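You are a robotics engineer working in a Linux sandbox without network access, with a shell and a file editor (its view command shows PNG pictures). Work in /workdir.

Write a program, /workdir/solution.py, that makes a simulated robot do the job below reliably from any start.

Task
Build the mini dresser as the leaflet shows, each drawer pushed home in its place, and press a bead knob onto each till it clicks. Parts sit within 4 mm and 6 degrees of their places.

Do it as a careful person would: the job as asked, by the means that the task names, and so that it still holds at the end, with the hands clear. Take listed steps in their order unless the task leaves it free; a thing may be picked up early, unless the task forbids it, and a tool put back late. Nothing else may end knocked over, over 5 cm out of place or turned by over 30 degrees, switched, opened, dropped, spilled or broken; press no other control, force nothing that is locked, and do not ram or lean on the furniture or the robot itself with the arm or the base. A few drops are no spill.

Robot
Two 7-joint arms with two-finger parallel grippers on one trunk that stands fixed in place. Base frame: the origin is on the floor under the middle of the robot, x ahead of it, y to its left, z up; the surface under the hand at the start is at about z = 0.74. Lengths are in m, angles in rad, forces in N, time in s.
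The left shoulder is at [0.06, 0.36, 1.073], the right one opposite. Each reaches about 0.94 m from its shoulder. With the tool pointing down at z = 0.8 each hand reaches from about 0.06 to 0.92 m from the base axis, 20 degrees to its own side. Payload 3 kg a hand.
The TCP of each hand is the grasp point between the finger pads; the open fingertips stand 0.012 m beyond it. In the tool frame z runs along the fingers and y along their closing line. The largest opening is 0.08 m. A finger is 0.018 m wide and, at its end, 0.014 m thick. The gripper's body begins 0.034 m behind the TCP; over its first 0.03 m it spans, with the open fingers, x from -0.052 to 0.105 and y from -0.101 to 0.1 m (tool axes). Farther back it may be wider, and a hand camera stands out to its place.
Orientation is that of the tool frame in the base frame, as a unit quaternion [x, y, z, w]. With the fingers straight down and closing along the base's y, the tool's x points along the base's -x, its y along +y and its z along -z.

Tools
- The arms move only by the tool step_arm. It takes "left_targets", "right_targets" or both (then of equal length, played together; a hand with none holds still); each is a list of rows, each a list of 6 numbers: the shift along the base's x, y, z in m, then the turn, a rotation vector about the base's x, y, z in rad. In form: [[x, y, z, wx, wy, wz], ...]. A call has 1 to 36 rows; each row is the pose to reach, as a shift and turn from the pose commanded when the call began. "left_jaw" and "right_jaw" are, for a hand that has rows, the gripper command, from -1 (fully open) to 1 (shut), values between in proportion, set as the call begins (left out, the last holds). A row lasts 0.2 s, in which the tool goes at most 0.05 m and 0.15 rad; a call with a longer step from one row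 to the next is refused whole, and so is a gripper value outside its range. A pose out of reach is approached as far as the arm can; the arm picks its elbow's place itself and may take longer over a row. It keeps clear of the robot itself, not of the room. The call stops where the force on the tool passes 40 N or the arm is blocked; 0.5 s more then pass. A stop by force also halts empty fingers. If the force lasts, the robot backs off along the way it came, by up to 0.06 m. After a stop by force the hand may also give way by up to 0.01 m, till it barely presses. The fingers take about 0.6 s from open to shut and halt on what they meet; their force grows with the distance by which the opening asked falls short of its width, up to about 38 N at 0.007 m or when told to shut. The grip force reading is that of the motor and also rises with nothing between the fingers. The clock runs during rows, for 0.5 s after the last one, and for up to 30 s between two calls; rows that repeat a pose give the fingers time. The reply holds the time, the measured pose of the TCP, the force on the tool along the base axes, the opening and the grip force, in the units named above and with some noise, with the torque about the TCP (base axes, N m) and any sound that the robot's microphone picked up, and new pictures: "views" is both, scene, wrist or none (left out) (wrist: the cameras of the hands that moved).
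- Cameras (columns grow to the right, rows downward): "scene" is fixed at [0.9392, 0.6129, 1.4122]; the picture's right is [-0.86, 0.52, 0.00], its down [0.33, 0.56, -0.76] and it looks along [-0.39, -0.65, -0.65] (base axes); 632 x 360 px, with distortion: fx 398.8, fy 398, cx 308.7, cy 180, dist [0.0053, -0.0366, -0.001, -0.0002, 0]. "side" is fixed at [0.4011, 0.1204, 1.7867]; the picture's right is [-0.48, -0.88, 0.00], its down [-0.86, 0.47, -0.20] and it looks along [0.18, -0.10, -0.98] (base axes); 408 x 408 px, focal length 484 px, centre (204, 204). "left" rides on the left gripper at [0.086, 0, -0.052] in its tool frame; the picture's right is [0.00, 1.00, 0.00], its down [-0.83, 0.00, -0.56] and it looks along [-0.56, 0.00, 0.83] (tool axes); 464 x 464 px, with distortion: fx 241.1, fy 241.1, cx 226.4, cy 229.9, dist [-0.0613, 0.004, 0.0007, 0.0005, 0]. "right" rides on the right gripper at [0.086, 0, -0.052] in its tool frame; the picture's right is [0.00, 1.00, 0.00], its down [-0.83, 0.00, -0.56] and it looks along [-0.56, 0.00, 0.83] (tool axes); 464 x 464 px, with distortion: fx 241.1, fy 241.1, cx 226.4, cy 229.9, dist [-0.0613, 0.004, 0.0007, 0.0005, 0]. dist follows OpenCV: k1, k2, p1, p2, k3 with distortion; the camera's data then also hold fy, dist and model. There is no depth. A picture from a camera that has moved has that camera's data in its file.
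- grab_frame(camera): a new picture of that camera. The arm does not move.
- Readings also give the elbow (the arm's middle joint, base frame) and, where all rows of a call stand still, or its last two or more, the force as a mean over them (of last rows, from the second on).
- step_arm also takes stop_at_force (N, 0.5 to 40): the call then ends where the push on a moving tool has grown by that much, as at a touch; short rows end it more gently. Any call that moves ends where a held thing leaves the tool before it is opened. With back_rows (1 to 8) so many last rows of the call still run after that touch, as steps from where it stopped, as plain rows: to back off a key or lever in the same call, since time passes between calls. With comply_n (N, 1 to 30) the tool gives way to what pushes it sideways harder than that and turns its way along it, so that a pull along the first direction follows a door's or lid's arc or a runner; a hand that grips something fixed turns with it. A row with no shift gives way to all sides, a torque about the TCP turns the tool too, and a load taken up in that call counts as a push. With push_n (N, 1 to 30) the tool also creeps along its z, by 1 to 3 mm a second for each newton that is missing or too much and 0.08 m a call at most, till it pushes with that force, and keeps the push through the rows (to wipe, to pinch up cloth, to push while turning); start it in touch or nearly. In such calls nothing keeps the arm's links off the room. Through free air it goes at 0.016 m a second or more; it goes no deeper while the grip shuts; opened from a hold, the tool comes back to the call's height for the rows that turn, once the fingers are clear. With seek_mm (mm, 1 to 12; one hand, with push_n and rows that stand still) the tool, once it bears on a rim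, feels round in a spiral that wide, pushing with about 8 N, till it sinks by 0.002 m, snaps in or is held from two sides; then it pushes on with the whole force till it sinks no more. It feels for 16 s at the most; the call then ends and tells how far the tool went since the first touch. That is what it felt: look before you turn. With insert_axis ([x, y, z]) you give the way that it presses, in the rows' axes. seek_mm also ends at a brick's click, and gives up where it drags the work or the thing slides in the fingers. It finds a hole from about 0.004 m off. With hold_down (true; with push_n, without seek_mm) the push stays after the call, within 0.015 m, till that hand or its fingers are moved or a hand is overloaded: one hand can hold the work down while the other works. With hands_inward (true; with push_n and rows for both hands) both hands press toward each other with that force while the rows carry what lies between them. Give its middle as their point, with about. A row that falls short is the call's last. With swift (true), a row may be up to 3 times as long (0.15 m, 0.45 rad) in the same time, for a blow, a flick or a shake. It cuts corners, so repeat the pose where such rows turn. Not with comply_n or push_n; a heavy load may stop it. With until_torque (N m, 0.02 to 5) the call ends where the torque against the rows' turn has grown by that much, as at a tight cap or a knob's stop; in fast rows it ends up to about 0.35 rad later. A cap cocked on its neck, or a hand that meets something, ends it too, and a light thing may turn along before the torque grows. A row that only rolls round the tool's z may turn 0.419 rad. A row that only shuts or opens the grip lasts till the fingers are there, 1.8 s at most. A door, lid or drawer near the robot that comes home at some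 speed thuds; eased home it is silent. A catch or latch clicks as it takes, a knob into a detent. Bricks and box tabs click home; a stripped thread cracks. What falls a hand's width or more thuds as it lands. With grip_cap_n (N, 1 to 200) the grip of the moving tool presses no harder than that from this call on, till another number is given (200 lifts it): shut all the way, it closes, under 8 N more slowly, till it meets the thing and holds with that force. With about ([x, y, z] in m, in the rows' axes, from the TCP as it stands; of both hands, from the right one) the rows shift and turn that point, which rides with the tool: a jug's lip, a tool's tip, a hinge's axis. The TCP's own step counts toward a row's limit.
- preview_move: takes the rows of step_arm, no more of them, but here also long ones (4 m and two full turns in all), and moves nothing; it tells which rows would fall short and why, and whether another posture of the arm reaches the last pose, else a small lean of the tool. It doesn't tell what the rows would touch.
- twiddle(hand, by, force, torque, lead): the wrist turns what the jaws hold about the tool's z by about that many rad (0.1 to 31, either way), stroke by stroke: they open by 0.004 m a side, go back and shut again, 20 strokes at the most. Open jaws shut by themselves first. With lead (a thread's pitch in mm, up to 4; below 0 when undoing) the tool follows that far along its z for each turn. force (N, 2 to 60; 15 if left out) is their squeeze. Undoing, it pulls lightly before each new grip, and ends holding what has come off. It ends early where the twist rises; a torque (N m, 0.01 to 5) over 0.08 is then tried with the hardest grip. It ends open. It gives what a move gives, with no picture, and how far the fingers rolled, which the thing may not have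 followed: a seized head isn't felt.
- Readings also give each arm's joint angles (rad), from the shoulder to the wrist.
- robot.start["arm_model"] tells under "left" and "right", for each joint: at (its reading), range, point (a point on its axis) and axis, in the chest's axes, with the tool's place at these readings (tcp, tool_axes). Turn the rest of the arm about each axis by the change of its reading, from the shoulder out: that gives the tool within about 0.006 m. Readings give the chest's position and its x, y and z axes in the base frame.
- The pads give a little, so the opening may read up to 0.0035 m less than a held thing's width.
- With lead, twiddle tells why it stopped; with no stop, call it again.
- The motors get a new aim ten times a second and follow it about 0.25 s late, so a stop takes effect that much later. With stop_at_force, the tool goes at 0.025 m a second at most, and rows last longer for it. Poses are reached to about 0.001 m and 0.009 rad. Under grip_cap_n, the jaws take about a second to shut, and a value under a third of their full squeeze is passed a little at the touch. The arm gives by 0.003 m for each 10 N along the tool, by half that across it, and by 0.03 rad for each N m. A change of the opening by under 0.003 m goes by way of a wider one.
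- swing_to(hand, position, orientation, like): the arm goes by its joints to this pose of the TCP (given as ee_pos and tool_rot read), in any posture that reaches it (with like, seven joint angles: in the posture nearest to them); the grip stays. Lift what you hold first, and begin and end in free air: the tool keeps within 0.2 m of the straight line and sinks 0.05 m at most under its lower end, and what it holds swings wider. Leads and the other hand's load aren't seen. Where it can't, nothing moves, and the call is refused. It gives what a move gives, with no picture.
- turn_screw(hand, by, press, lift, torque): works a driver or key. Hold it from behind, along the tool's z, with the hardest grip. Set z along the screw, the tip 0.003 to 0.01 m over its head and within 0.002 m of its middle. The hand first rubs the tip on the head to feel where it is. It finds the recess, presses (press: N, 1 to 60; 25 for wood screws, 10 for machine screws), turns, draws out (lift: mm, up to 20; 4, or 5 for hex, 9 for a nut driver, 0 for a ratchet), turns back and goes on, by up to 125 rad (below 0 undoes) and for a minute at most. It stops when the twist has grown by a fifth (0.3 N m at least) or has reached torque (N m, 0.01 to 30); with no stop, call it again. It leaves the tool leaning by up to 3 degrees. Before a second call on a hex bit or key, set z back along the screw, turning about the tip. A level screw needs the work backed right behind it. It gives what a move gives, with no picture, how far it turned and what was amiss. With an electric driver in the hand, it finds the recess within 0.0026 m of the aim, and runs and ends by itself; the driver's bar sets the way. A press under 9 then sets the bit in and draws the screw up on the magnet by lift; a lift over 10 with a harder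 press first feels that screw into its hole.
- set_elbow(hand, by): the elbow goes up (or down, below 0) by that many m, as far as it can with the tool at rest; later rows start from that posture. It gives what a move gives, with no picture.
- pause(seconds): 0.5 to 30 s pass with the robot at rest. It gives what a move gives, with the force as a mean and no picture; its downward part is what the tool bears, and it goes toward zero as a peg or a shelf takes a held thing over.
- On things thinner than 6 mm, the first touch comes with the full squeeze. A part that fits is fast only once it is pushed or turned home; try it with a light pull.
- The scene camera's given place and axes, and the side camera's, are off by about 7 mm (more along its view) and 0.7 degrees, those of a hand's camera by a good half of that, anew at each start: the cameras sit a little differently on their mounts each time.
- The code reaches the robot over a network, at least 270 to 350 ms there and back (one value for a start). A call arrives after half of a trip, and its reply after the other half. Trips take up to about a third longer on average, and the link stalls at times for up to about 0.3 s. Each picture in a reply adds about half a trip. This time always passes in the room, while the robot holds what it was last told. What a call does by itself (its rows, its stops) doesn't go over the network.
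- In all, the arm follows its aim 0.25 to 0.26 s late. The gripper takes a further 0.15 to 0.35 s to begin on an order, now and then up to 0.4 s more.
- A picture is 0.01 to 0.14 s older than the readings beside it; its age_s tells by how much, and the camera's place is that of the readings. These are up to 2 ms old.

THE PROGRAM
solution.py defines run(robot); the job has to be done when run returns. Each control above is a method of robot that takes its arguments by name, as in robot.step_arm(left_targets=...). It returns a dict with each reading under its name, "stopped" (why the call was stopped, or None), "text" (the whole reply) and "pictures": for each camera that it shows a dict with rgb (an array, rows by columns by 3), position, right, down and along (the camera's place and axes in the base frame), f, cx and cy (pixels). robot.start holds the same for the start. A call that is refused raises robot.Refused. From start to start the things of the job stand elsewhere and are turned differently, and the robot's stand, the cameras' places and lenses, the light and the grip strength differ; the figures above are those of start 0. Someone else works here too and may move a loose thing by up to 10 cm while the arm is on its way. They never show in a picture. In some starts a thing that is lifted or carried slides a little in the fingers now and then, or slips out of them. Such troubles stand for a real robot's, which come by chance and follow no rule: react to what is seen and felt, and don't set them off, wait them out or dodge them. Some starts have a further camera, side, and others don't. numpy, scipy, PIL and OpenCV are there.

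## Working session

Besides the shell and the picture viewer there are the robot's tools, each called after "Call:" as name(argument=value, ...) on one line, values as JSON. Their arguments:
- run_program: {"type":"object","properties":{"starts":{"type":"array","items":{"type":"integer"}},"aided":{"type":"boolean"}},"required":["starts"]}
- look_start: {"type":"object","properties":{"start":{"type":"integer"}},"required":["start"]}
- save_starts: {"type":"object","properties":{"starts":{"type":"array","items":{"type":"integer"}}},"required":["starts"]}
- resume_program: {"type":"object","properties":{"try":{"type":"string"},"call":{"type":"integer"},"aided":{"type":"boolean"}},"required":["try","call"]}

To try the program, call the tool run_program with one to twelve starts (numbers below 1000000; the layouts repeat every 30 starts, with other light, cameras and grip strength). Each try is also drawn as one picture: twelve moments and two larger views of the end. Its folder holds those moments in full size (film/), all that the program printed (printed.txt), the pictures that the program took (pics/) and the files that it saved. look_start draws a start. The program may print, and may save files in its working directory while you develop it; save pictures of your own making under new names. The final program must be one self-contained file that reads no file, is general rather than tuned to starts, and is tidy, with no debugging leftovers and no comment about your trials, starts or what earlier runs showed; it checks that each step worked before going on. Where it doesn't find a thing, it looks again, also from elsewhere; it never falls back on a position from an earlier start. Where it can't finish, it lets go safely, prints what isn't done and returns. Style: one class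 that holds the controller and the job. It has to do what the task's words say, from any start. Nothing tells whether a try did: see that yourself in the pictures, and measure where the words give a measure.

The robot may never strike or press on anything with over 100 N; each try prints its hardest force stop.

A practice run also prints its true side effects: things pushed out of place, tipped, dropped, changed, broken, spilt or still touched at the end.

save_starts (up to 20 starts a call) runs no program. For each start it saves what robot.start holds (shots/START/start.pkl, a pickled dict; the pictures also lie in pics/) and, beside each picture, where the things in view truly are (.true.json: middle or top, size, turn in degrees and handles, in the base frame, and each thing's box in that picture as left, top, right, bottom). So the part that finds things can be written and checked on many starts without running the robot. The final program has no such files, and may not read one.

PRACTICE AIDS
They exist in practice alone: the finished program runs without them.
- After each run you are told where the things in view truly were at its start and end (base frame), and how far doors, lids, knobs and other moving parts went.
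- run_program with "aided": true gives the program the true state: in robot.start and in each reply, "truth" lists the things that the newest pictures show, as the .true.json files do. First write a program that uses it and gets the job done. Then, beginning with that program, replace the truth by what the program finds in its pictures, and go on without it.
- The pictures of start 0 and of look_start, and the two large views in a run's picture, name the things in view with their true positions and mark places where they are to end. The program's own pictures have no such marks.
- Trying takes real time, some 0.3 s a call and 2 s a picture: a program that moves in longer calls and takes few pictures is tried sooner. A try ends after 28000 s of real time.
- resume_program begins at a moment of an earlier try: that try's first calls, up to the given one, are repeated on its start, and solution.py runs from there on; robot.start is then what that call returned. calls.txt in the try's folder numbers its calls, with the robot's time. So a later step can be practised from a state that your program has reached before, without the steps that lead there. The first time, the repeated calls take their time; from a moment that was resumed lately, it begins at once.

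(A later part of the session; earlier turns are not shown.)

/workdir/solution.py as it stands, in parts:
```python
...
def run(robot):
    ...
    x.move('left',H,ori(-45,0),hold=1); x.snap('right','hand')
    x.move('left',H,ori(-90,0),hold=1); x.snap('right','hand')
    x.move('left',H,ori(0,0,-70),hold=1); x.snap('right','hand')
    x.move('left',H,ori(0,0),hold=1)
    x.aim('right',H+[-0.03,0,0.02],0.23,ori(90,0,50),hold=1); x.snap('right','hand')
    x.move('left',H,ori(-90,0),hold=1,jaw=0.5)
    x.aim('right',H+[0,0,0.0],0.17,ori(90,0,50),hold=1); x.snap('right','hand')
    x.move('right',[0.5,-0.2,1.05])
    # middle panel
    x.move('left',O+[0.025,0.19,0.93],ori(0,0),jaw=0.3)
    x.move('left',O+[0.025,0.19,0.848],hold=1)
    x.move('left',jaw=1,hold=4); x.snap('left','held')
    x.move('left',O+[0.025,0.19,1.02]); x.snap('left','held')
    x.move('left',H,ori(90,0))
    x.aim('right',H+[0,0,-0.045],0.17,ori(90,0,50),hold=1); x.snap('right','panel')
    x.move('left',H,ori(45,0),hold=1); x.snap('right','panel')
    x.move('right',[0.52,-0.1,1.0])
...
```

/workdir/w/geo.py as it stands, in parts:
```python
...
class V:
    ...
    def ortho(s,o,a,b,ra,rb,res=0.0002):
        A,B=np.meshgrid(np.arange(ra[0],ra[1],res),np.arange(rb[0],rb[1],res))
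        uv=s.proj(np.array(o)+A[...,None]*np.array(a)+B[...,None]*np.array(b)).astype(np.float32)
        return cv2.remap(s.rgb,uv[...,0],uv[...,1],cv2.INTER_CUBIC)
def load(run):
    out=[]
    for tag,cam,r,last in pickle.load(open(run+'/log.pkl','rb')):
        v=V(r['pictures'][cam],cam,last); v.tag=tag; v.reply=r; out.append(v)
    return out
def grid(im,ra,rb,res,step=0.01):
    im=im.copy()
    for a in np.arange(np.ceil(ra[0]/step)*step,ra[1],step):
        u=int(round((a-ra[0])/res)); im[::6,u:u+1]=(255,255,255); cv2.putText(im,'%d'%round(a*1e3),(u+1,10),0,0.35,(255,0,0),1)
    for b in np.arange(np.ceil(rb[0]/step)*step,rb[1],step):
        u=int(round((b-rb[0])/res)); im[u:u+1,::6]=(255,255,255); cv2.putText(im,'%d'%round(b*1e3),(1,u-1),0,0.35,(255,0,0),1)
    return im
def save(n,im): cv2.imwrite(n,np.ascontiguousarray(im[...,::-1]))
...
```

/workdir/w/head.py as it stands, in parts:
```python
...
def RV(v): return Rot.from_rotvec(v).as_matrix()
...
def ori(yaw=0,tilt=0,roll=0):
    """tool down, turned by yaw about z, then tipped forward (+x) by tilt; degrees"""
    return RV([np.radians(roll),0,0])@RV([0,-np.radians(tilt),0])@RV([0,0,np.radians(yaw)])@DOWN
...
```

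View /workdir/w/a.png

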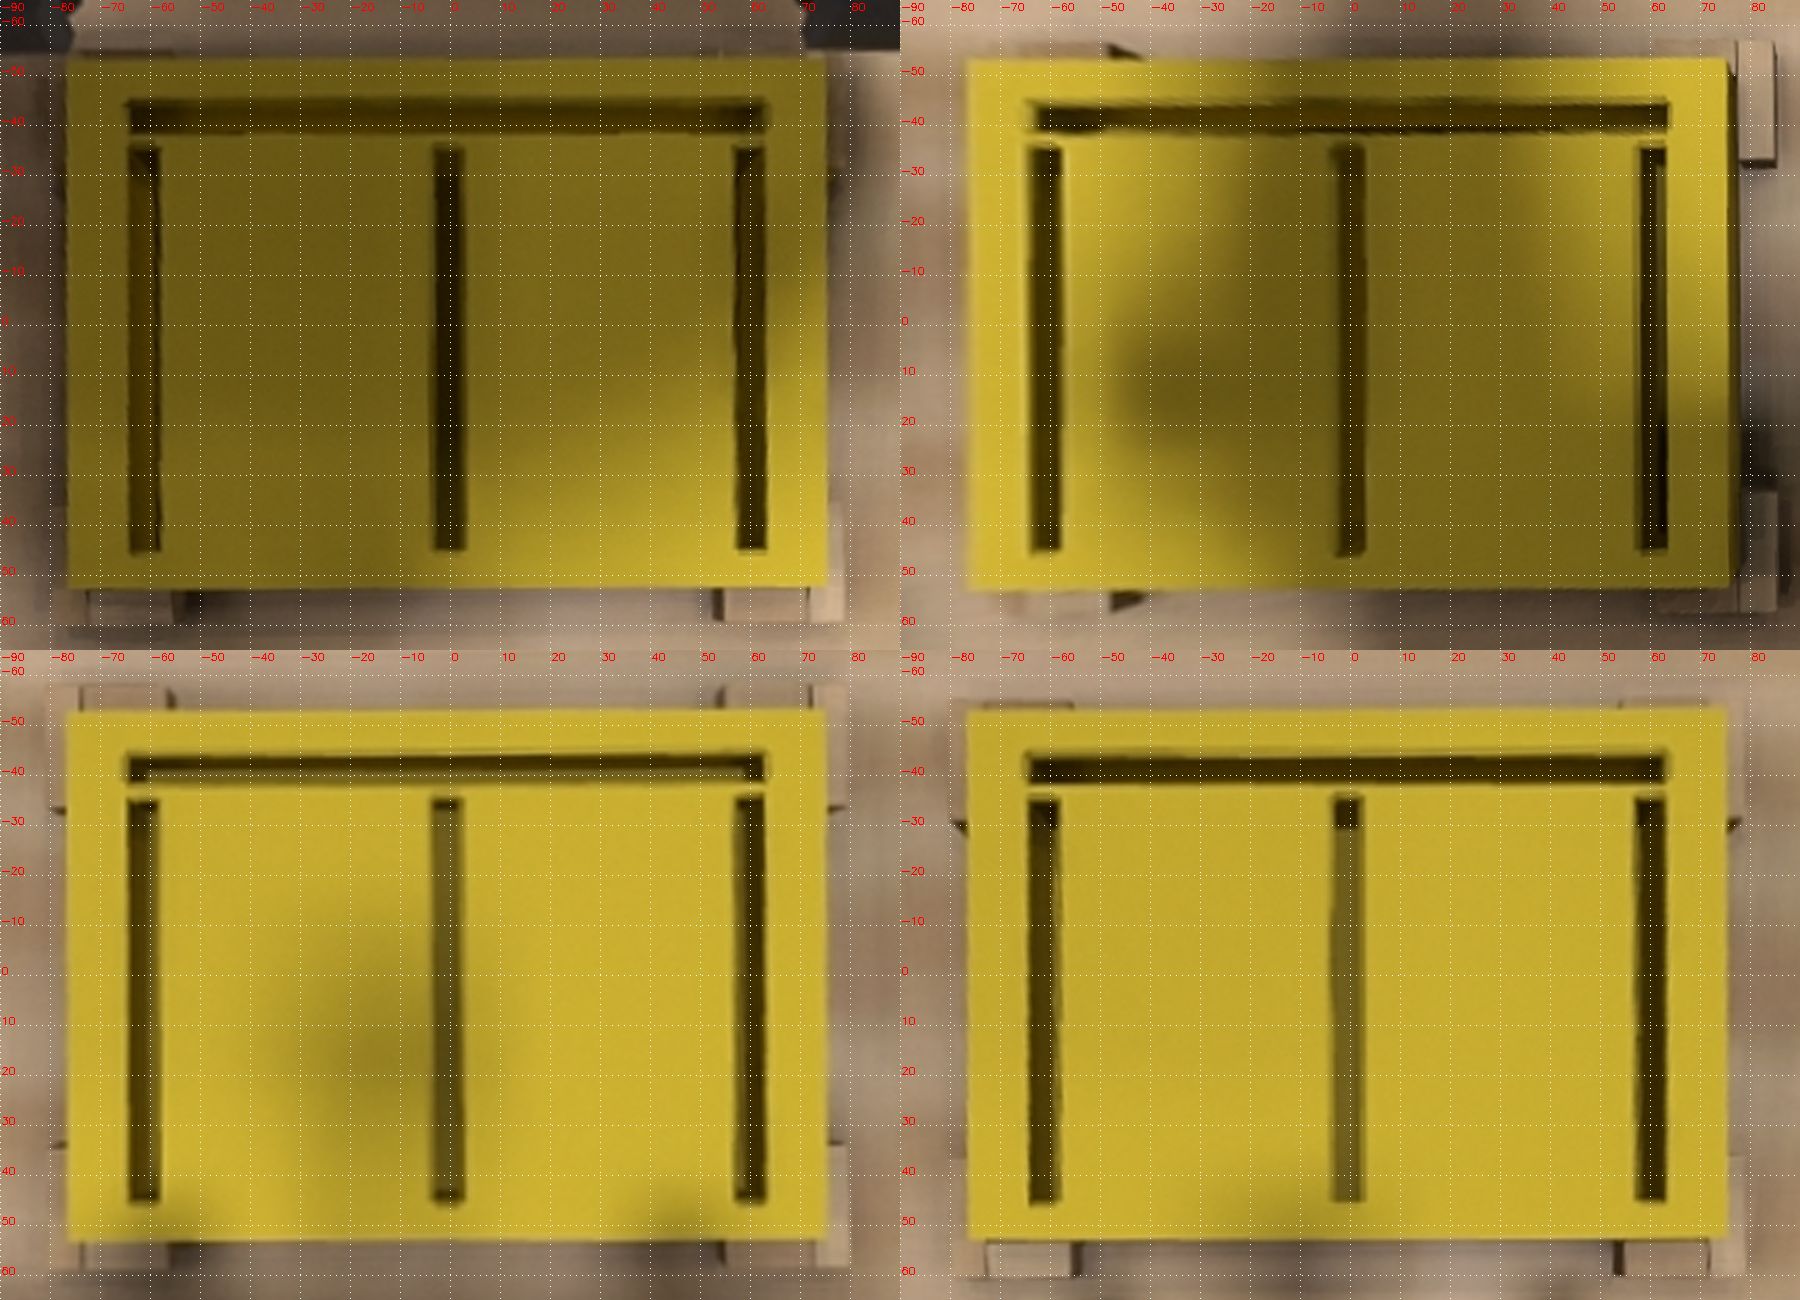

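```bash
cd /workdir/w; cat > m1.py <<'E'
from geo import *
vs=load('../runs/004_start0'); v3=load('../runs/003_start0'); cor=pickle.load(open('cor0.pkl','rb'))
for v in vs+v3: v.cor=cor['right']
def tool(v,h): return np.array(v.state[h+'_ee_pos']),Rot.from_quat(v.state[h+'_tool_rot']).as_matrix()
H=[v for v in vs if v.tag=='hand']; Pn=[v for v in vs if v.tag=='panel']; Tp=[v for v in vs if v.tag=='top']
out=[]
def o(v,org,a,b,ra,rb,res=2.5e-4,step=0.01,gain=1): 
    im=v.ortho(org,a,b,ra,rb,res); im=(255*(im/255.)**(1/gain)).astype(np.uint8)
    return grid(im,ra,rb,res,step)
p,R=tool(H[6],'left'); a=o(H[6],p,R[:,0],R[:,2],(-.07,.12),(-.14,.03))
p,R=tool(Pn[2],'left'); b=o(Pn[2],p-R[:,1]*0.0025,R[:,0],R[:,2],(-.07,.05),(-.05,.12))
p,R=tool(H[7],'left'); c=o(H[7],p-R[:,0]*0.009,R[:,1],R[:,2],(-.05,.05),(-.14,.03))
row1=np.hstack([a,b,c])
p,R=tool(Tp[0],'left'); d=o(Tp[0],p+R[:,2]*0.0262,R[:,0],R[:,1],(-.085,.085),(-.065,.065),gain=1.6)
p,R=tool(Tp[2],'left'); e=o(Tp[2],p-R[:,1]*0.0075,R[:,0],R[:,2],(-.04,.04),(-.065,.065))
p,R=tool(Pn[0],'left'); f=o(Pn[0],p+R[:,0]*0.026,R[:,1],R[:,2],(-.04,.04),(-.02,.11))
row2=np.hstack([d,e,f]); W=max(row1.shape[1],row2.shape[1])
pad=lambda r:np.pad(r,((0,0),(0,W-r.shape[1]),(0,0)))
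save('a.png',np.vstack([pad(row1),pad(row2)]))
D=[v for v in v3 if v.tag=='drawer'][0]; B=[v for v in v3 if v.tag=='bead'][0]; D2=[v for v in vs if v.tag=='drawer'][0]; B2=[v for v in vs if v.tag=='bead'][0]
r=1.5e-4
a=o(D,[0.693,-0.16,0.790],[0,-1,0],[-1,0,0],(-.036,.036),(-.054,.054),r,0.005,1.5)
b=o(D2,[0.693,-0.25,0.790],[0,-1,0],[-1,0,0],(-.036,.036),(-.054,.054),r,0.005,1.5)
c=o(D2,[0.693,-0.25,0.786],[0,-1,0],[-1,0,0],(-.036,.036),(-.054,.054),r,0.005,1.5)
row1=np.hstack([a,b,c])
a=o(B,[0.568-0.0375,-0.25,0.748],[0,-1,0],[0,0,-1],(-.036,.036),(-.054,.01),r,0.005,1.5)
b=o(D,[0.693-0.0375,-0.16,0.748],[0,-1,0],[0,0,-1],(-.036,.036),(-.054,.01),r,0.005,1.5)
c=o(B2,[0.712+0.0085,-0.34,0.7565],[0,-1,0],[0,0,-1],(-.018,.018),(-.016,.016),r/2,0.005,2)
row2=np.hstack([a,b,c]); W=max(row1.shape[1],row2.shape[1])
save('b.png',np.vstack([pad(row1),pad(row2)]))
E
python3 m1.py
```

```text
(no output)
```

View /workdir/w/a.png

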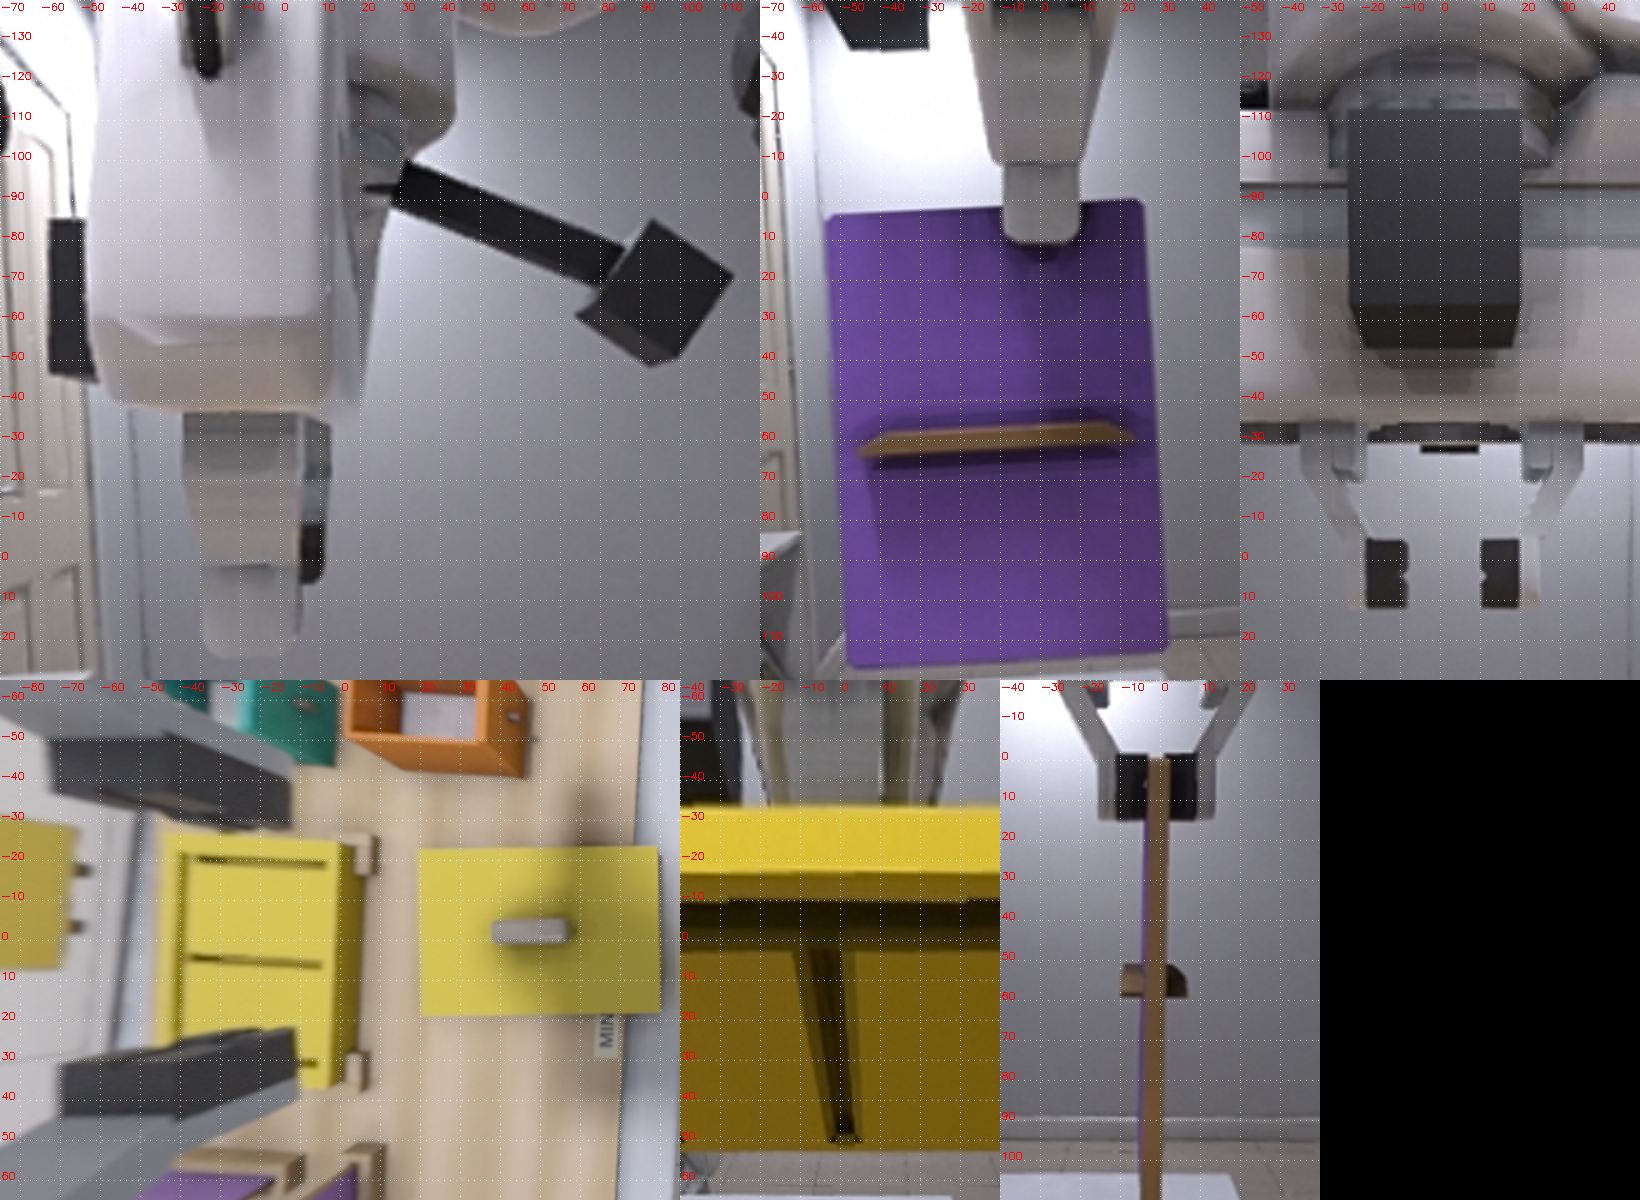

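View /workdir/w/b.png

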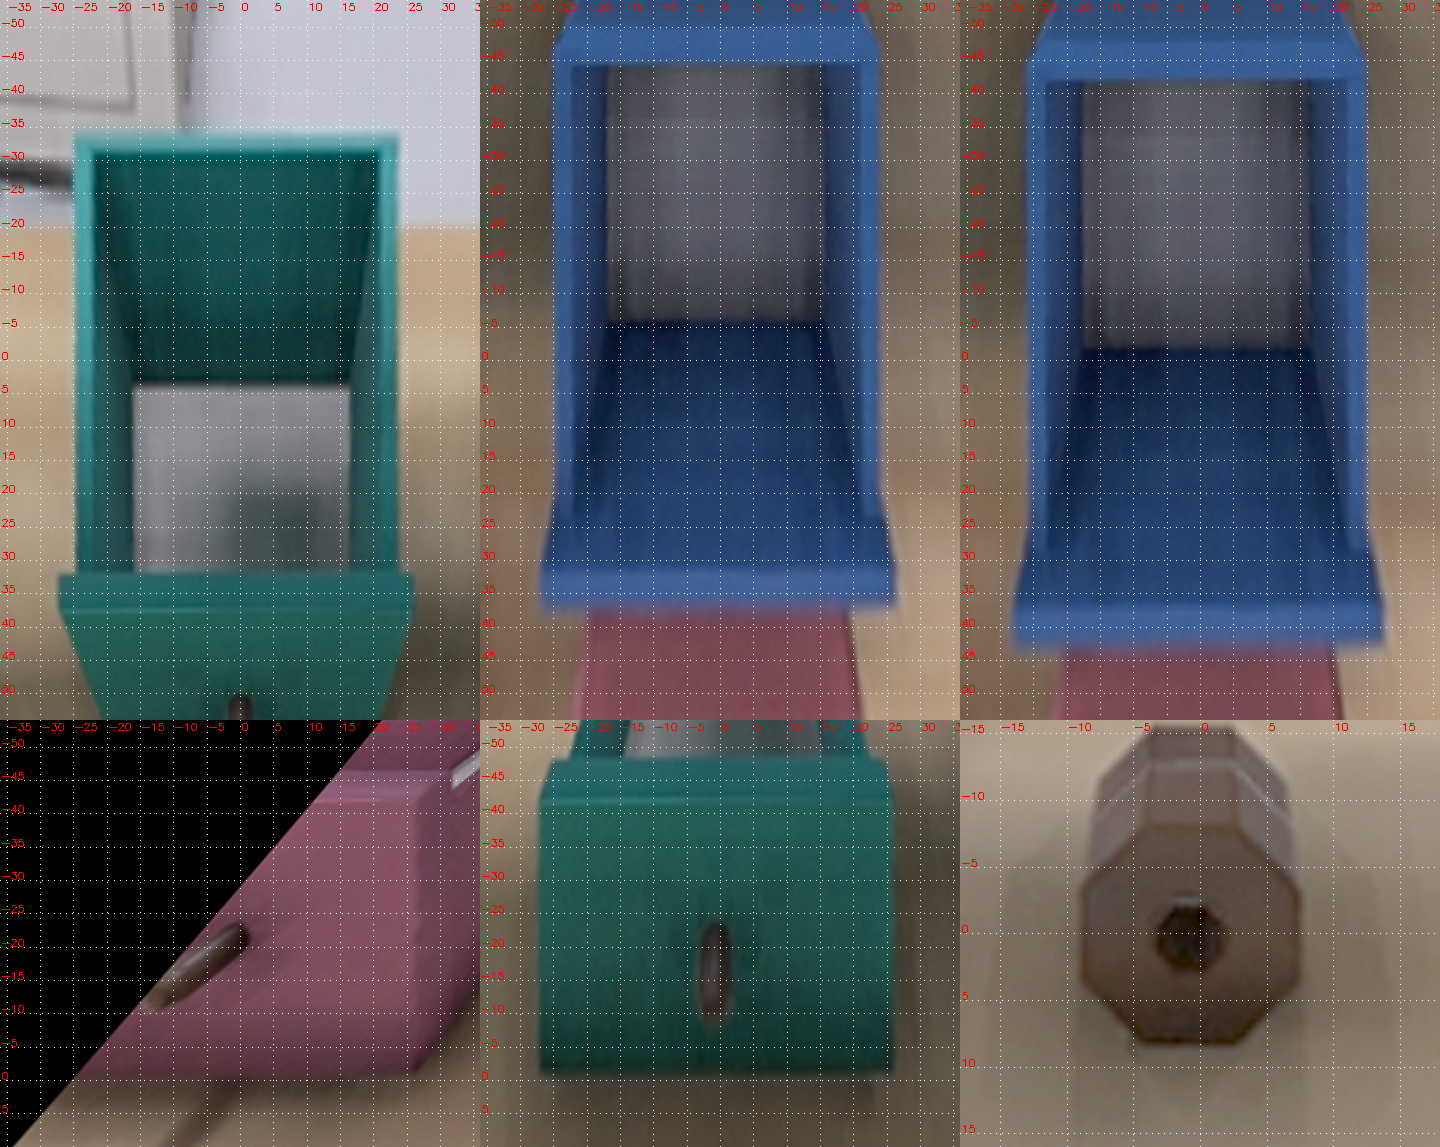

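```bash
cd /workdir/w; cat > m2.py <<'E'
from geo import *
import json,glob
vs=load('../runs/004_start0'); cor=pickle.load(open('cor0.pkl','rb'))
for v in vs: v.cor=cor['right']
def tool(v,h): return np.array(v.state[h+'_ee_pos']),Rot.from_quat(v.state[h+'_tool_rot']).as_matrix()
Tp=[v for v in vs if v.tag=='top']
def o(v,org,a,b,ra,rb,res=2.5e-4,step=0.01,gain=1): 
    im=v.ortho(org,a,b,ra,rb,res); im=(255*(im/255.)**(1/gain)).astype(np.uint8)
    return grid(im,ra,rb,res,step)
p,R=tool(Tp[1],'left'); d=o(Tp[1],p+R[:,2]*0.0262,R[:,0],R[:,1],(-.085,.085),(-.065,.065),2e-4,gain=1.6)
p,R=tool(Tp[3],'left'); e=o(Tp[3],p-R[:,1]*0.0075,R[:,0],R[:,2],(-.03,.03),(-.02,.045),1e-4,0.005)
save('a.png',np.hstack([d,e]))
# leaflets: rectify from the best start view
rows=[]
for s in range(30):
    d=pickle.load(open(f'../shots/{s}/start.pkl','rb'))
    T=json.load(open(f'../shots/{s}/pics/000_scene.true.json'))['things']
    O=np.array([t for t in T if t['name']=='middle panel'][0]['centre'])-[0.025,0.19,0.805]
    ims=[]
    for c in('left','right'):
        v=V(d['pictures'][c],c)
        ims.append(v.ortho(O+[0.125,0,0.745],[0,-1,0],[-.57,0,-.82],(-.2,.2),(-.21,0.0),0.0013))
    im=np.hstack(ims); cv2.putText(im,str(s),(2,15),0,0.6,(255,0,0),2); rows.append(im)
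save('b.png',np.vstack([np.hstack(rows[i:i+3]) for i in range(0,30,3)]))
E
python3 m2.py
```

```text
(no output)
```

View /workdir/w/a.png

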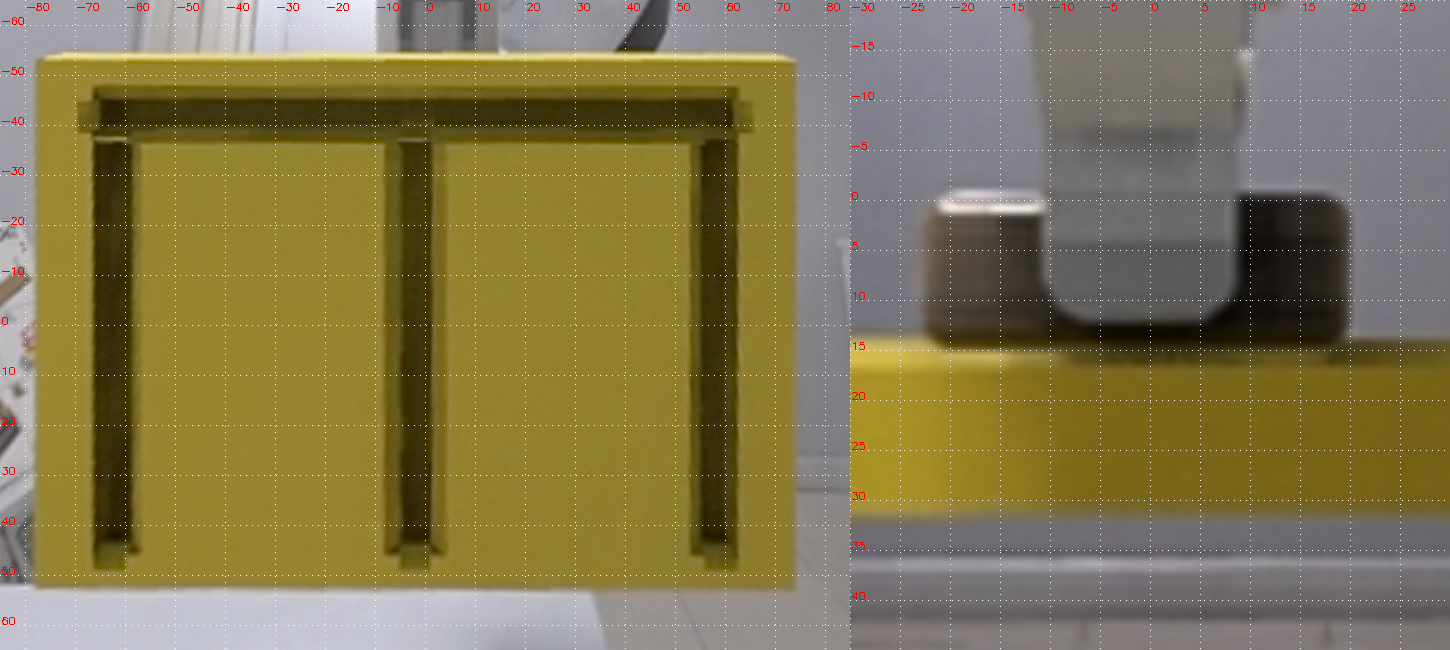

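View /workdir/w/b.png

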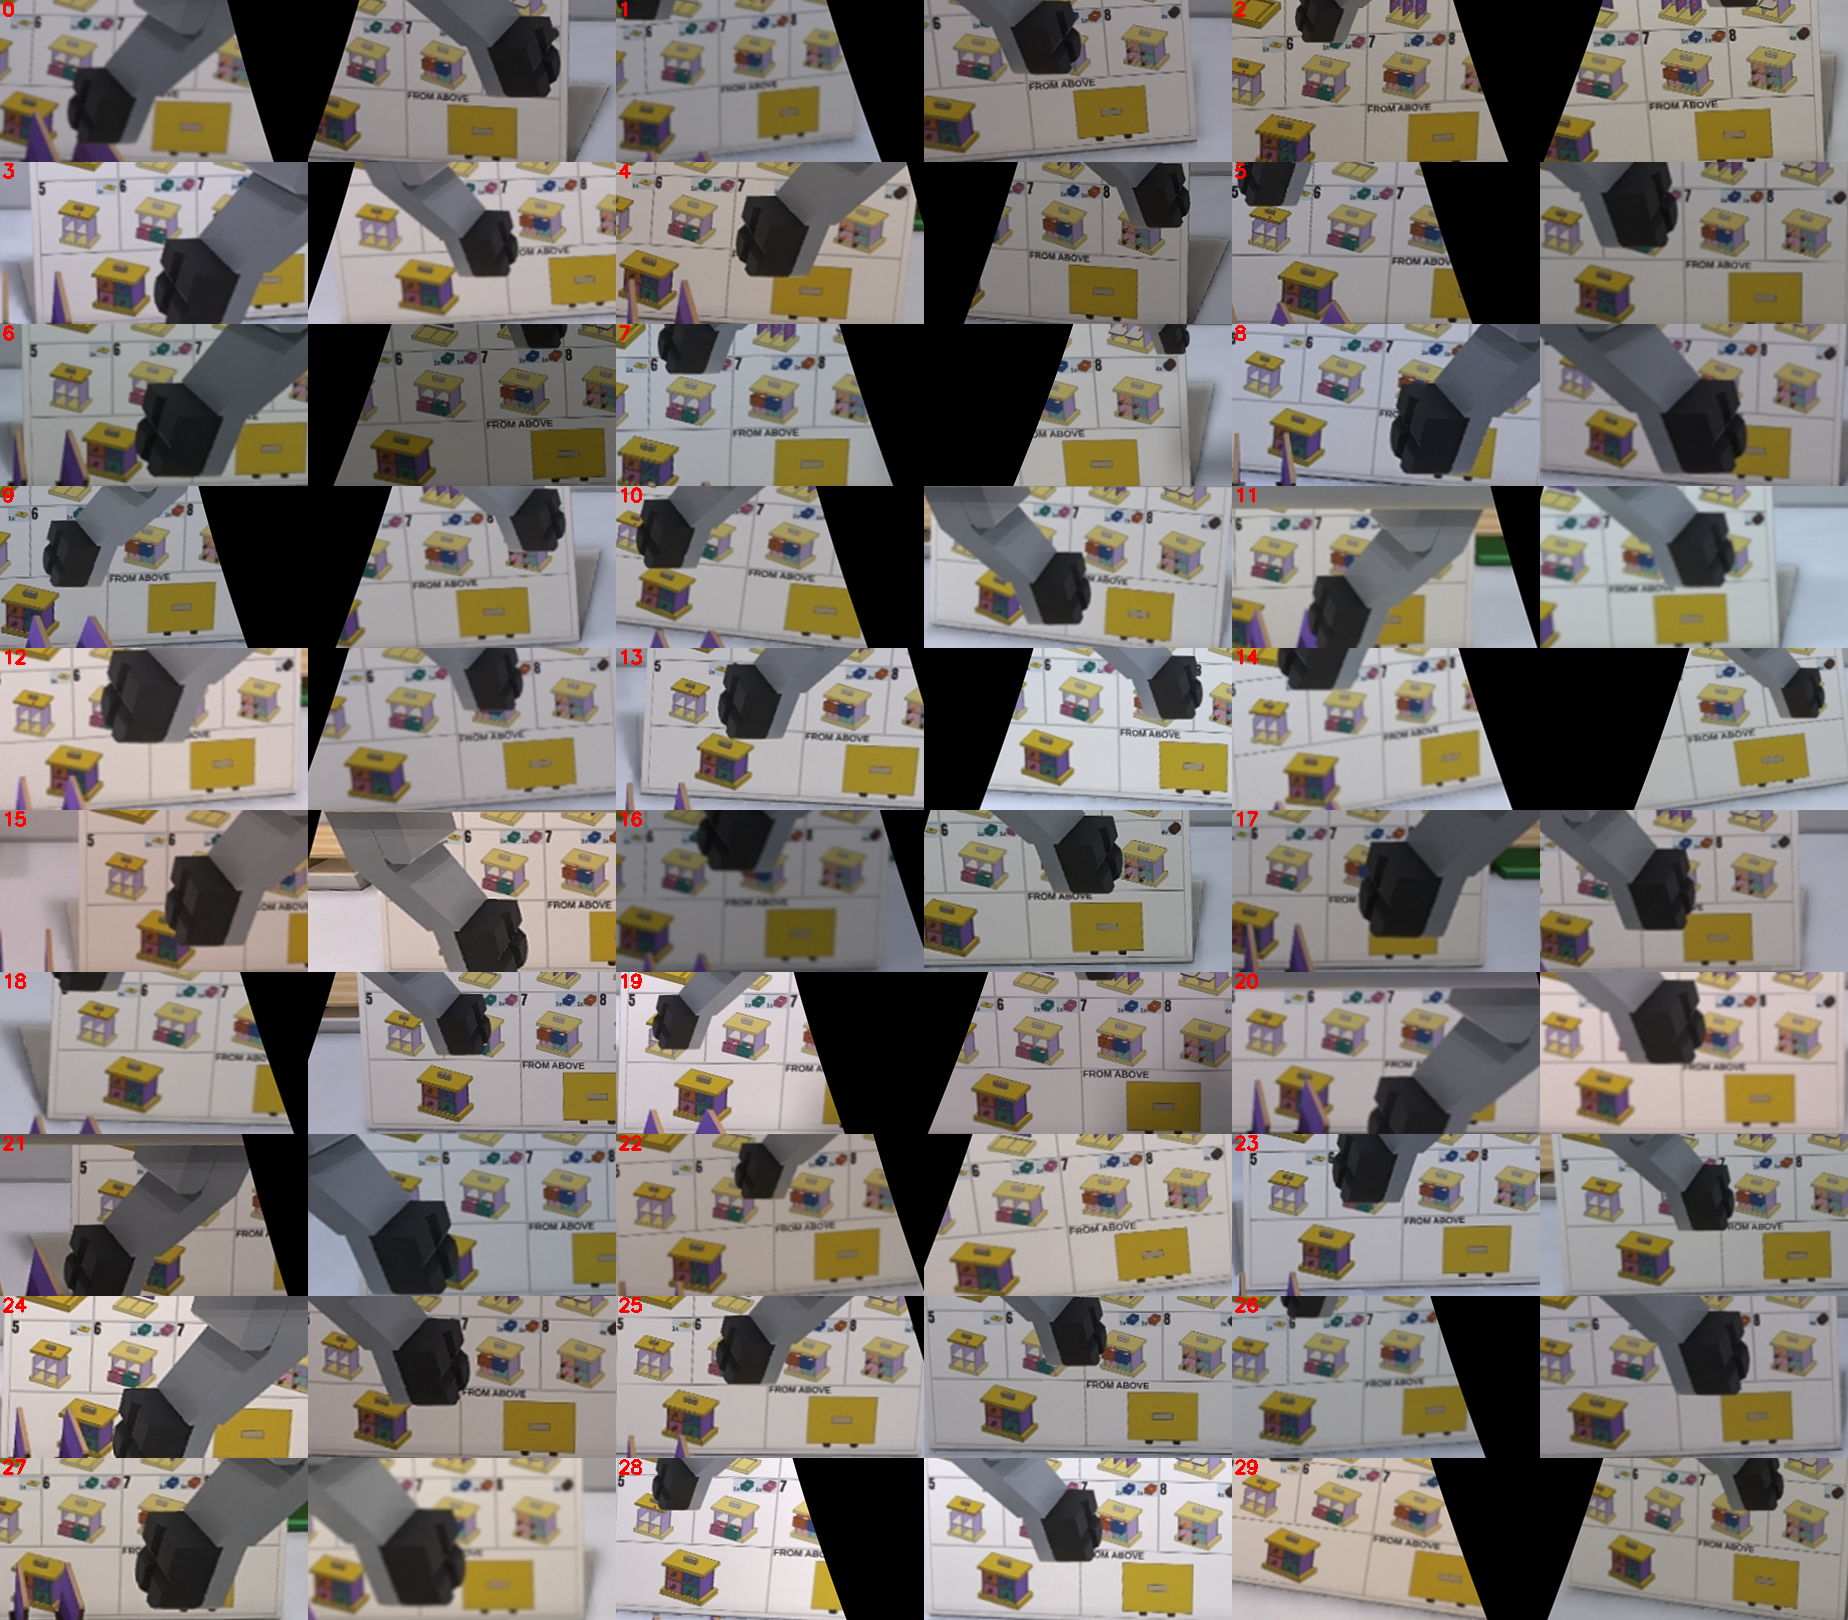

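```bash
cd /workdir/w; cat > ik.py <<'E'
import numpy as np,pickle
from scipy.spatial.transform import Rotation as Rot
from head import ori,RV
D=pickle.load(open('../shots/0/start.pkl','rb')); AM=D['arm_model']; CH=np.array(D['chest position'])
def fk(h,q):
    m=AM[h]; R=np.eye(3); t=np.zeros(3); pts=[];ax=[]
    for i in range(7):
        p=R@m['point'][i]+t; a=R@m['axis'][i]; pts.append(p+CH); ax.append(a)
        Q=RV(a/np.linalg.norm(a)*(q[i]-m['at'][i])); R=Q@R; t=Q@(t-p)+p
    return R@m['tcp']+t+CH,R@np.array(m['tool_axes']).T,np.array(pts),np.array(ax)
def ik(h,p,R,q=None,n=25):
    m=AM[h]; q=np.array(m['at']) if q is None else q.copy(); lo,hi=np.array(m['range']).T
    p0,R0,_,_=fk(h,q); w=Rot.from_matrix(R@R0.T).as_rotvec()
    for k in range(n+15):
        f=min(1,(k+1)/n); tp=p0+(p-p0)*f; tR=RV(w*f)@R0
        for it in range(2):
            x,X,pts,ax=fk(h,q); J=np.r_[np.cross(ax,x-pts).T,ax.T*.3]
            e=np.r_[tp-x,Rot.from_matrix(tR@X.T).as_rotvec()*.3]
            Ji=J.T@np.linalg.inv(J@J.T+1e-4*np.eye(6))
            g=-0.05*(q-np.array([0,0,0,q[3],0,q[5],q[6]]))*np.array([0,0,1,0,0,0,0])+0.02*(1/np.maximum(q-lo,.05)**2-1/np.maximum(hi-q,.05)**2)*.1
            q=np.clip(q+Ji@e+(np.eye(7)-Ji@J)@np.clip(g,-.05,.05),lo,hi)
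    x,X,pts,ax=fk(h,q)
    return q,np.linalg.norm(x-p),pts,np.minimum(q-lo,hi-q)
if __name__=='__main__':
  for name,h,off,yaw,tilt,roll in[('wide ins','left',(.0415,.03,.86),90,0,-20),('wide ins','left',(.0415,.03,.86),-90,0,-20),('wide high','left',(.0415,.03,.97),90,0,-20),('wide pick','left',(-.065,.22,.85),90,0,-20),('wide pick','left',(-.065,.22,.85),-90,0,-15),
     ('upr ins','left',(-.015,-.06,.86),0,20,0),('upr high','left',(-.015,-.06,.99),0,20,0),('upr pick','left',(.015,.237,.85),0,20,0),
     ('shelf pick','left',(-.145,.335,.765),-179,40,0),('shelf ins','left',(-.055,-.03,.82),-179,40,0),('shelf pre','left',(-.14,.03,.82),-179,40,0),
     ('drawer pick','right',(-.14,-.245,.78),179,36,0),('drawer ins','right',(-.06,.03,.8),179,36,0),('bead pick','right',(-.155,-.335,.764),179,50,0),('bead ins','right',(-.055,.03,.79),179,50,0),('bead ins','right',(-.1,-.03,.79),179,50,0)]:
    print(name,h,yaw,tilt,roll)
    for O in[(.535,-.055),(.535,.095),(.735,-.055),(.735,.095)]:
        p=np.array(off)+[*O,0]
        q,_,_,_=ik(h,p+[-.05,0,.05],ori(yaw/2))
        q,_,_,_=ik(h,p+[-.05,0,.05],ori(yaw),q)
        q,e,pts,mg=ik(h,p,ori(yaw,tilt,roll),q)
        print('   ',O,'err %.4f'%e,q.round(2),'margin %.2f j%d'%(mg.min(),mg.argmin()+1),'wrist',pts[4].round(3))
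E
python3 ik.py
```

```text
wide ins left 90 0 -20
    (0.535, -0.055) err 0.0000 [ 0.74  0.52 -0.13  1.96  0.69  0.55  1.63] margin 0.45 j7 wrist [0.489 0.05  1.053]
    (0.535, 0.095) err 0.0000 [ 0.4   0.36 -0.01  2.21  0.68  0.53  1.38] margin 0.69 j7 wrist [0.49 0.18 1.06]
    (0.735, -0.055) err 0.0000 [ 0.51  1.08 -0.13  0.96  0.51  1.    1.77] margin 0.31 j7 wrist [0.69  0.062 1.049]
    (0.735, 0.095) err 0.0000 [ 0.28  0.86 -0.03  1.35  0.47  0.9   1.54] margin 0.54 j7 wrist [0.689 0.193 1.055]
wide ins left -90 0 -20
    (0.535, -0.055) err 0.0000 [ 0.51  0.52  0.11  1.98  0.5   0.49 -1.4 ] margin 1.06 j4 wrist [0.49  0.06  1.049]
    (0.535, 0.095) err 0.0000 [ 0.32  0.36  0.07  2.21  0.63  0.52 -1.73] margin 0.82 j4 wrist [0.49  0.183 1.059]
    (0.735, -0.055) err 0.0000 [ 0.4   1.08  0.07  0.97  0.31  0.97 -1.31] margin 0.65 j2 wrist [0.692 0.067 1.047]
    (0.735, 0.095) err 0.0000 [ 0.2   0.86  0.08  1.36  0.37  0.87 -1.55] margin 0.87 j2 wrist [0.688 0.197 1.054]
wide high left 90 0 -20
    (0.535, -0.055) err 0.0000 [ 0.75  0.33 -0.17  1.96  0.53  0.73  1.79] margin 0.28 j7 wrist [0.491 0.064 1.158]
    (0.535, 0.095) err 0.0000 [ 0.38  0.14 -0.01  2.2   0.5   0.73  1.57] margin 0.51 j7 wrist [0.488 0.196 1.165]
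    (0.735, -0.055) err 0.0000 [ 0.51  0.95 -0.16  0.92  0.49  1.17  1.83] margin 0.25 j7 wrist [0.691 0.067 1.157]
    (0.735, 0.095) err 0.0000 [ 0.29  0.71 -0.05  1.32  0.43  1.06  1.62] margin 0.46 j7 wrist [0.689 0.199 1.163]
wide pick left 90 0 -20
    (0.535, -0.055) err 0.0000 [0.42 0.16 0.02 2.56 0.88 0.41 1.19] margin 0.47 j4 wrist [0.388 0.205 1.056]
    (0.535, 0.095) err 0.0000 [ 0.08  0.09 -0.01  2.64  0.77  0.52  0.95] margin 0.40 j4 wrist [0.399 0.337 1.062]
    (0.735, -0.055) err 0.0000 [ 0.27  0.56 -0.01  1.91  0.57  0.67  1.38] margin 0.70 j7 wrist [0.584 0.22  1.05 ]
    (0.735, 0.095) err 0.0000 [-0.01  0.51  0.03  1.96  0.52  0.73  1.18] margin 0.90 j7 wrist [0.589 0.354 1.056]
wide pick left -90 0 -15
    (0.535, -0.055) err 0.0000 [ 0.44  0.15  0.01  2.57  0.68  0.37 -1.75] margin 0.46 j4 wrist [0.383 0.203 1.054]
    (0.535, 0.095) err 0.0000 [ 0.12  0.08 -0.02  2.66  0.63  0.46 -2.05] margin 0.38 j4 wrist [0.392 0.329 1.061]
    (0.735, -0.055) err 0.0000 [ 0.21  0.56  0.07  1.91  0.36  0.64 -1.59] margin 1.13 j4 wrist [0.582 0.216 1.051]
    (0.735, 0.095) err 0.0000 [-0.03  0.51  0.06  1.98  0.37  0.69 -1.84] margin 1.06 j4 wrist [0.585 0.346 1.056]
upr ins left 0 20 0
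    (0.535, -0.055) err 0.0000 [ 0.93  0.55 -0.12  1.94 -0.46  0.46  1.23] margin 0.85 j7 wrist [ 0.422 -0.032  1.044]
    (0.535, 0.095) err 0.0000 [ 0.72  0.34 -0.14  2.32 -0.65  0.25  1.22] margin 0.72 j4 wrist [0.421 0.118 1.044]
    (0.735, -0.055) err 0.0000 [ 0.69  0.98 -0.06  1.18 -0.25  0.71  0.83] margin 0.75 j2 wrist [ 0.593 -0.05   1.034]
    (0.735, 0.095) err 0.0000 [ 0.54  0.72 -0.08  1.68 -0.25  0.45  0.7 ] margin 1.01 j2 wrist [0.586 0.091 1.031]
upr high left 0 20 0
    (0.535, -0.055) err 0.0000 [ 0.87  0.32 -0.03  1.92 -0.39  0.7   1.12] margin 0.96 j7 wrist [ 0.413 -0.036  1.171]
    (0.535, 0.095) err 0.0000 [ 0.64  0.05 -0.    2.32 -0.42  0.53  0.97] margin 0.72 j4 wrist [0.402 0.108 1.167]
    (0.735, -0.055) err 0.0000 [ 0.69  0.81 -0.04  1.15 -0.23  0.92  0.78] margin 0.92 j2 wrist [ 0.59  -0.053  1.163]
    (0.735, 0.095) err 0.0000 [ 0.51  0.51 -0.03  1.66 -0.23  0.67  0.64] margin 1.22 j2 wrist [0.583 0.088 1.16 ]
upr pick left 0 20 0
    (0.535, -0.055) err 0.0000 [ 0.5   0.29 -0.22  2.48 -0.68  0.06  0.97] margin 0.56 j4 wrist [0.432 0.254 1.027]
    (0.535, 0.095) err 0.0000 [ 0.14  0.23 -0.11  2.63 -0.15 -0.07  0.19] margin 0.41 j4 wrist [0.398 0.349 1.015]
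    (0.735, -0.055) err 0.0000 [ 0.31  0.67 -0.06  1.81 -0.16  0.33  0.41] margin 0.90 j6 wrist [0.603 0.217 1.017]
    (0.735, 0.095) err 0.0000 [ 0.06  0.62 -0.02  1.92 -0.02  0.26  0.07] margin 0.83 j6 wrist [0.597 0.338 1.014]
shelf pick left -179 40 0
    (0.535, -0.055) err 0.0000 [ 0.09  0.27  0.17  2.8  -2.81  0.64 -0.09] margin 0.05 j5 wrist [0.324 0.289 0.98 ]
    (0.535, 0.095) err 0.1316 [-0.65  0.69  0.19  3.04 -0.23 -0.58 -3.52] margin 0.00 j4 wrist [0.177 0.402 0.901]
    (0.735, -0.055) err 0.0326 [ 0.48  0.74 -0.27  2.47  0.05 -0.58 -2.83] margin 0.00 j6 wrist [0.39  0.305 0.871]
    (0.735, 0.095) err 0.0373 [-0.24  0.72  0.04  2.47 -0.17 -0.58 -3.18] margin 0.00 j6 wrist [0.387 0.425 0.869]
shelf ins left -179 40 0
    (0.535, -0.055) err 0.0000 [ 1.06  0.55 -0.23  2.07 -1.44  0.41 -0.91] margin 0.96 j4 wrist [ 0.388 -0.015  1.013]
    (0.535, 0.095) err 0.0000 [ 0.75  0.36 -0.13  2.36 -1.98  0.38 -0.58] margin 0.68 j4 wrist [0.403 0.115 1.025]
    (0.735, -0.055) err 0.0000 [ 0.89  0.89 -0.33  1.58 -0.89  0.25 -1.56] margin 0.83 j6 wrist [0.547 0.003 0.978]
    (0.735, 0.095) err 0.0000 [ 1.06  0.85 -0.71  1.98 -0.55 -0.17 -1.86] margin 0.41 j6 wrist [0.527 0.149 0.962]
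shelf pre left -179 40 0
    (0.535, -0.055) err 0.0000 [ 1.01  0.36 -0.1   2.37 -1.65  0.51 -0.65] margin 0.66 j4 wrist [0.315 0.03  1.023]
    (0.535, 0.095) err 0.0000 [ 0.62  0.17  0.02  2.66 -2.15  0.48 -0.4 ] margin 0.38 j4 wrist [0.324 0.161 1.03 ]
    (0.735, -0.055) err 0.0000 [ 1.1   0.71 -0.55  1.94 -1.3   0.12 -1.1 ] margin 0.69 j6 wrist [0.492 0.054 1.004]
    (0.735, 0.095) err 0.0000 [ 1.26  0.77 -0.81  2.38 -0.18 -0.39 -2.17] margin 0.19 j6 wrist [0.423 0.197 0.946]
drawer pick right 179 36 0
    (0.535, -0.055) err 0.0000 [-0.13  0.22  0.28  2.78 -2.86  0.49 -0.15] margin 0.00 j5 wrist [ 0.343 -0.315  0.998]
    (0.535, 0.095) err 0.0000 [ 0.61  0.29 -0.03  2.62 -2.31  0.45 -0.26] margin 0.42 j4 wrist [ 0.342 -0.174  0.997]
    (0.735, -0.055) err 0.0040 [ 0.36  0.65 -0.22  2.48  0.   -0.58 -2.9 ] margin 0.00 j6 wrist [ 0.404 -0.319  0.897]
    (0.735, 0.095) err 0.0000 [ 1.02  0.76 -0.58  2.36 -0.03 -0.41 -2.42] margin 0.17 j6 wrist [ 0.419 -0.207  0.908]
drawer ins right 179 36 0
    (0.535, -0.055) err 0.0000 [ 0.97  0.47 -0.3   2.26 -1.78  0.27 -0.67] margin 0.77 j4 wrist [ 0.408 -0.081  1.007]
    (0.535, 0.095) err 0.0000 [ 1.12  0.65 -0.26  1.97 -1.19  0.37 -1.08] margin 0.95 j6 wrist [0.386 0.047 0.991]
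    (0.735, -0.055) err 0.0000 [ 0.93  0.84 -0.52  1.86 -0.71 -0.01 -1.75] margin 0.56 j6 wrist [ 0.54  -0.111  0.958]
    (0.735, 0.095) err 0.0000 [ 0.86  0.97 -0.23  1.45 -0.73  0.35 -1.71] margin 0.76 j2 wrist [0.542 0.038 0.959]
bead pick right 179 50 0
    (0.535, -0.055) err 0.1724 [-0.74  0.88  0.29  3.04 -0.23 -0.58 -3.65] margin 0.00 j4 wrist [ 0.159 -0.372  0.885]
    (0.535, 0.095) err 0.0000 [ 0.46  0.3   0.04  2.86 -2.64  0.89  0.02] margin 0.18 j4 wrist [ 0.278 -0.24   0.964]
    (0.735, -0.055) err 0.1116 [-0.14  0.78  0.04  2.56 -0.07 -0.58 -3.19] margin 0.00 j6 wrist [ 0.343 -0.385  0.846]
    (0.735, 0.095) err 0.0778 [ 0.9   0.93 -0.54  2.5   0.13 -0.58 -2.52] margin 0.00 j6 wrist [ 0.364 -0.291  0.849]
bead ins right 179 50 0
    (0.535, -0.055) err 0.0000 [ 1.04  0.51 -0.27  2.28 -2.05  0.54 -0.33] margin 0.76 j4 wrist [ 0.375 -0.055  0.986]
    (0.535, 0.095) err 0.0000 [ 1.21  0.7  -0.29  1.94 -1.56  0.54 -0.68] margin 1.02 j2 wrist [0.365 0.069 0.975]
    (0.735, -0.055) err 0.0000 [ 1.31  1.17 -0.89  1.93 -0.2  -0.29 -1.83] margin 0.29 j6 wrist [ 0.506 -0.11   0.905]
    (0.735, 0.095) err 0.0000 [ 1.03  1.06 -0.48  1.42 -1.1   0.27 -1.19] margin 0.67 j2 wrist [0.541 0.043 0.947]
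bead ins right 179 50 0
    (0.535, -0.055) err 0.0000 [ 0.85  0.37 -0.1   2.51 -2.2   0.67 -0.23] margin 0.53 j4 wrist [ 0.331 -0.107  0.988]
    (0.535, 0.095) err 0.0000 [ 1.16  0.56 -0.21  2.18 -1.75  0.61 -0.49] margin 0.86 j4 wrist [0.326 0.022 0.982]
    (0.735, -0.055) err 0.0000 [ 1.32  1.06 -0.8   2.18  0.1  -0.47 -2.19] margin 0.11 j6 wrist [ 0.443 -0.156  0.883]
    (0.735, 0.095) err 0.0000 [ 1.38  1.1  -0.9   1.75 -1.01 -0.03 -1.02] margin 0.54 j6 wrist [ 0.505 -0.011  0.957]
```

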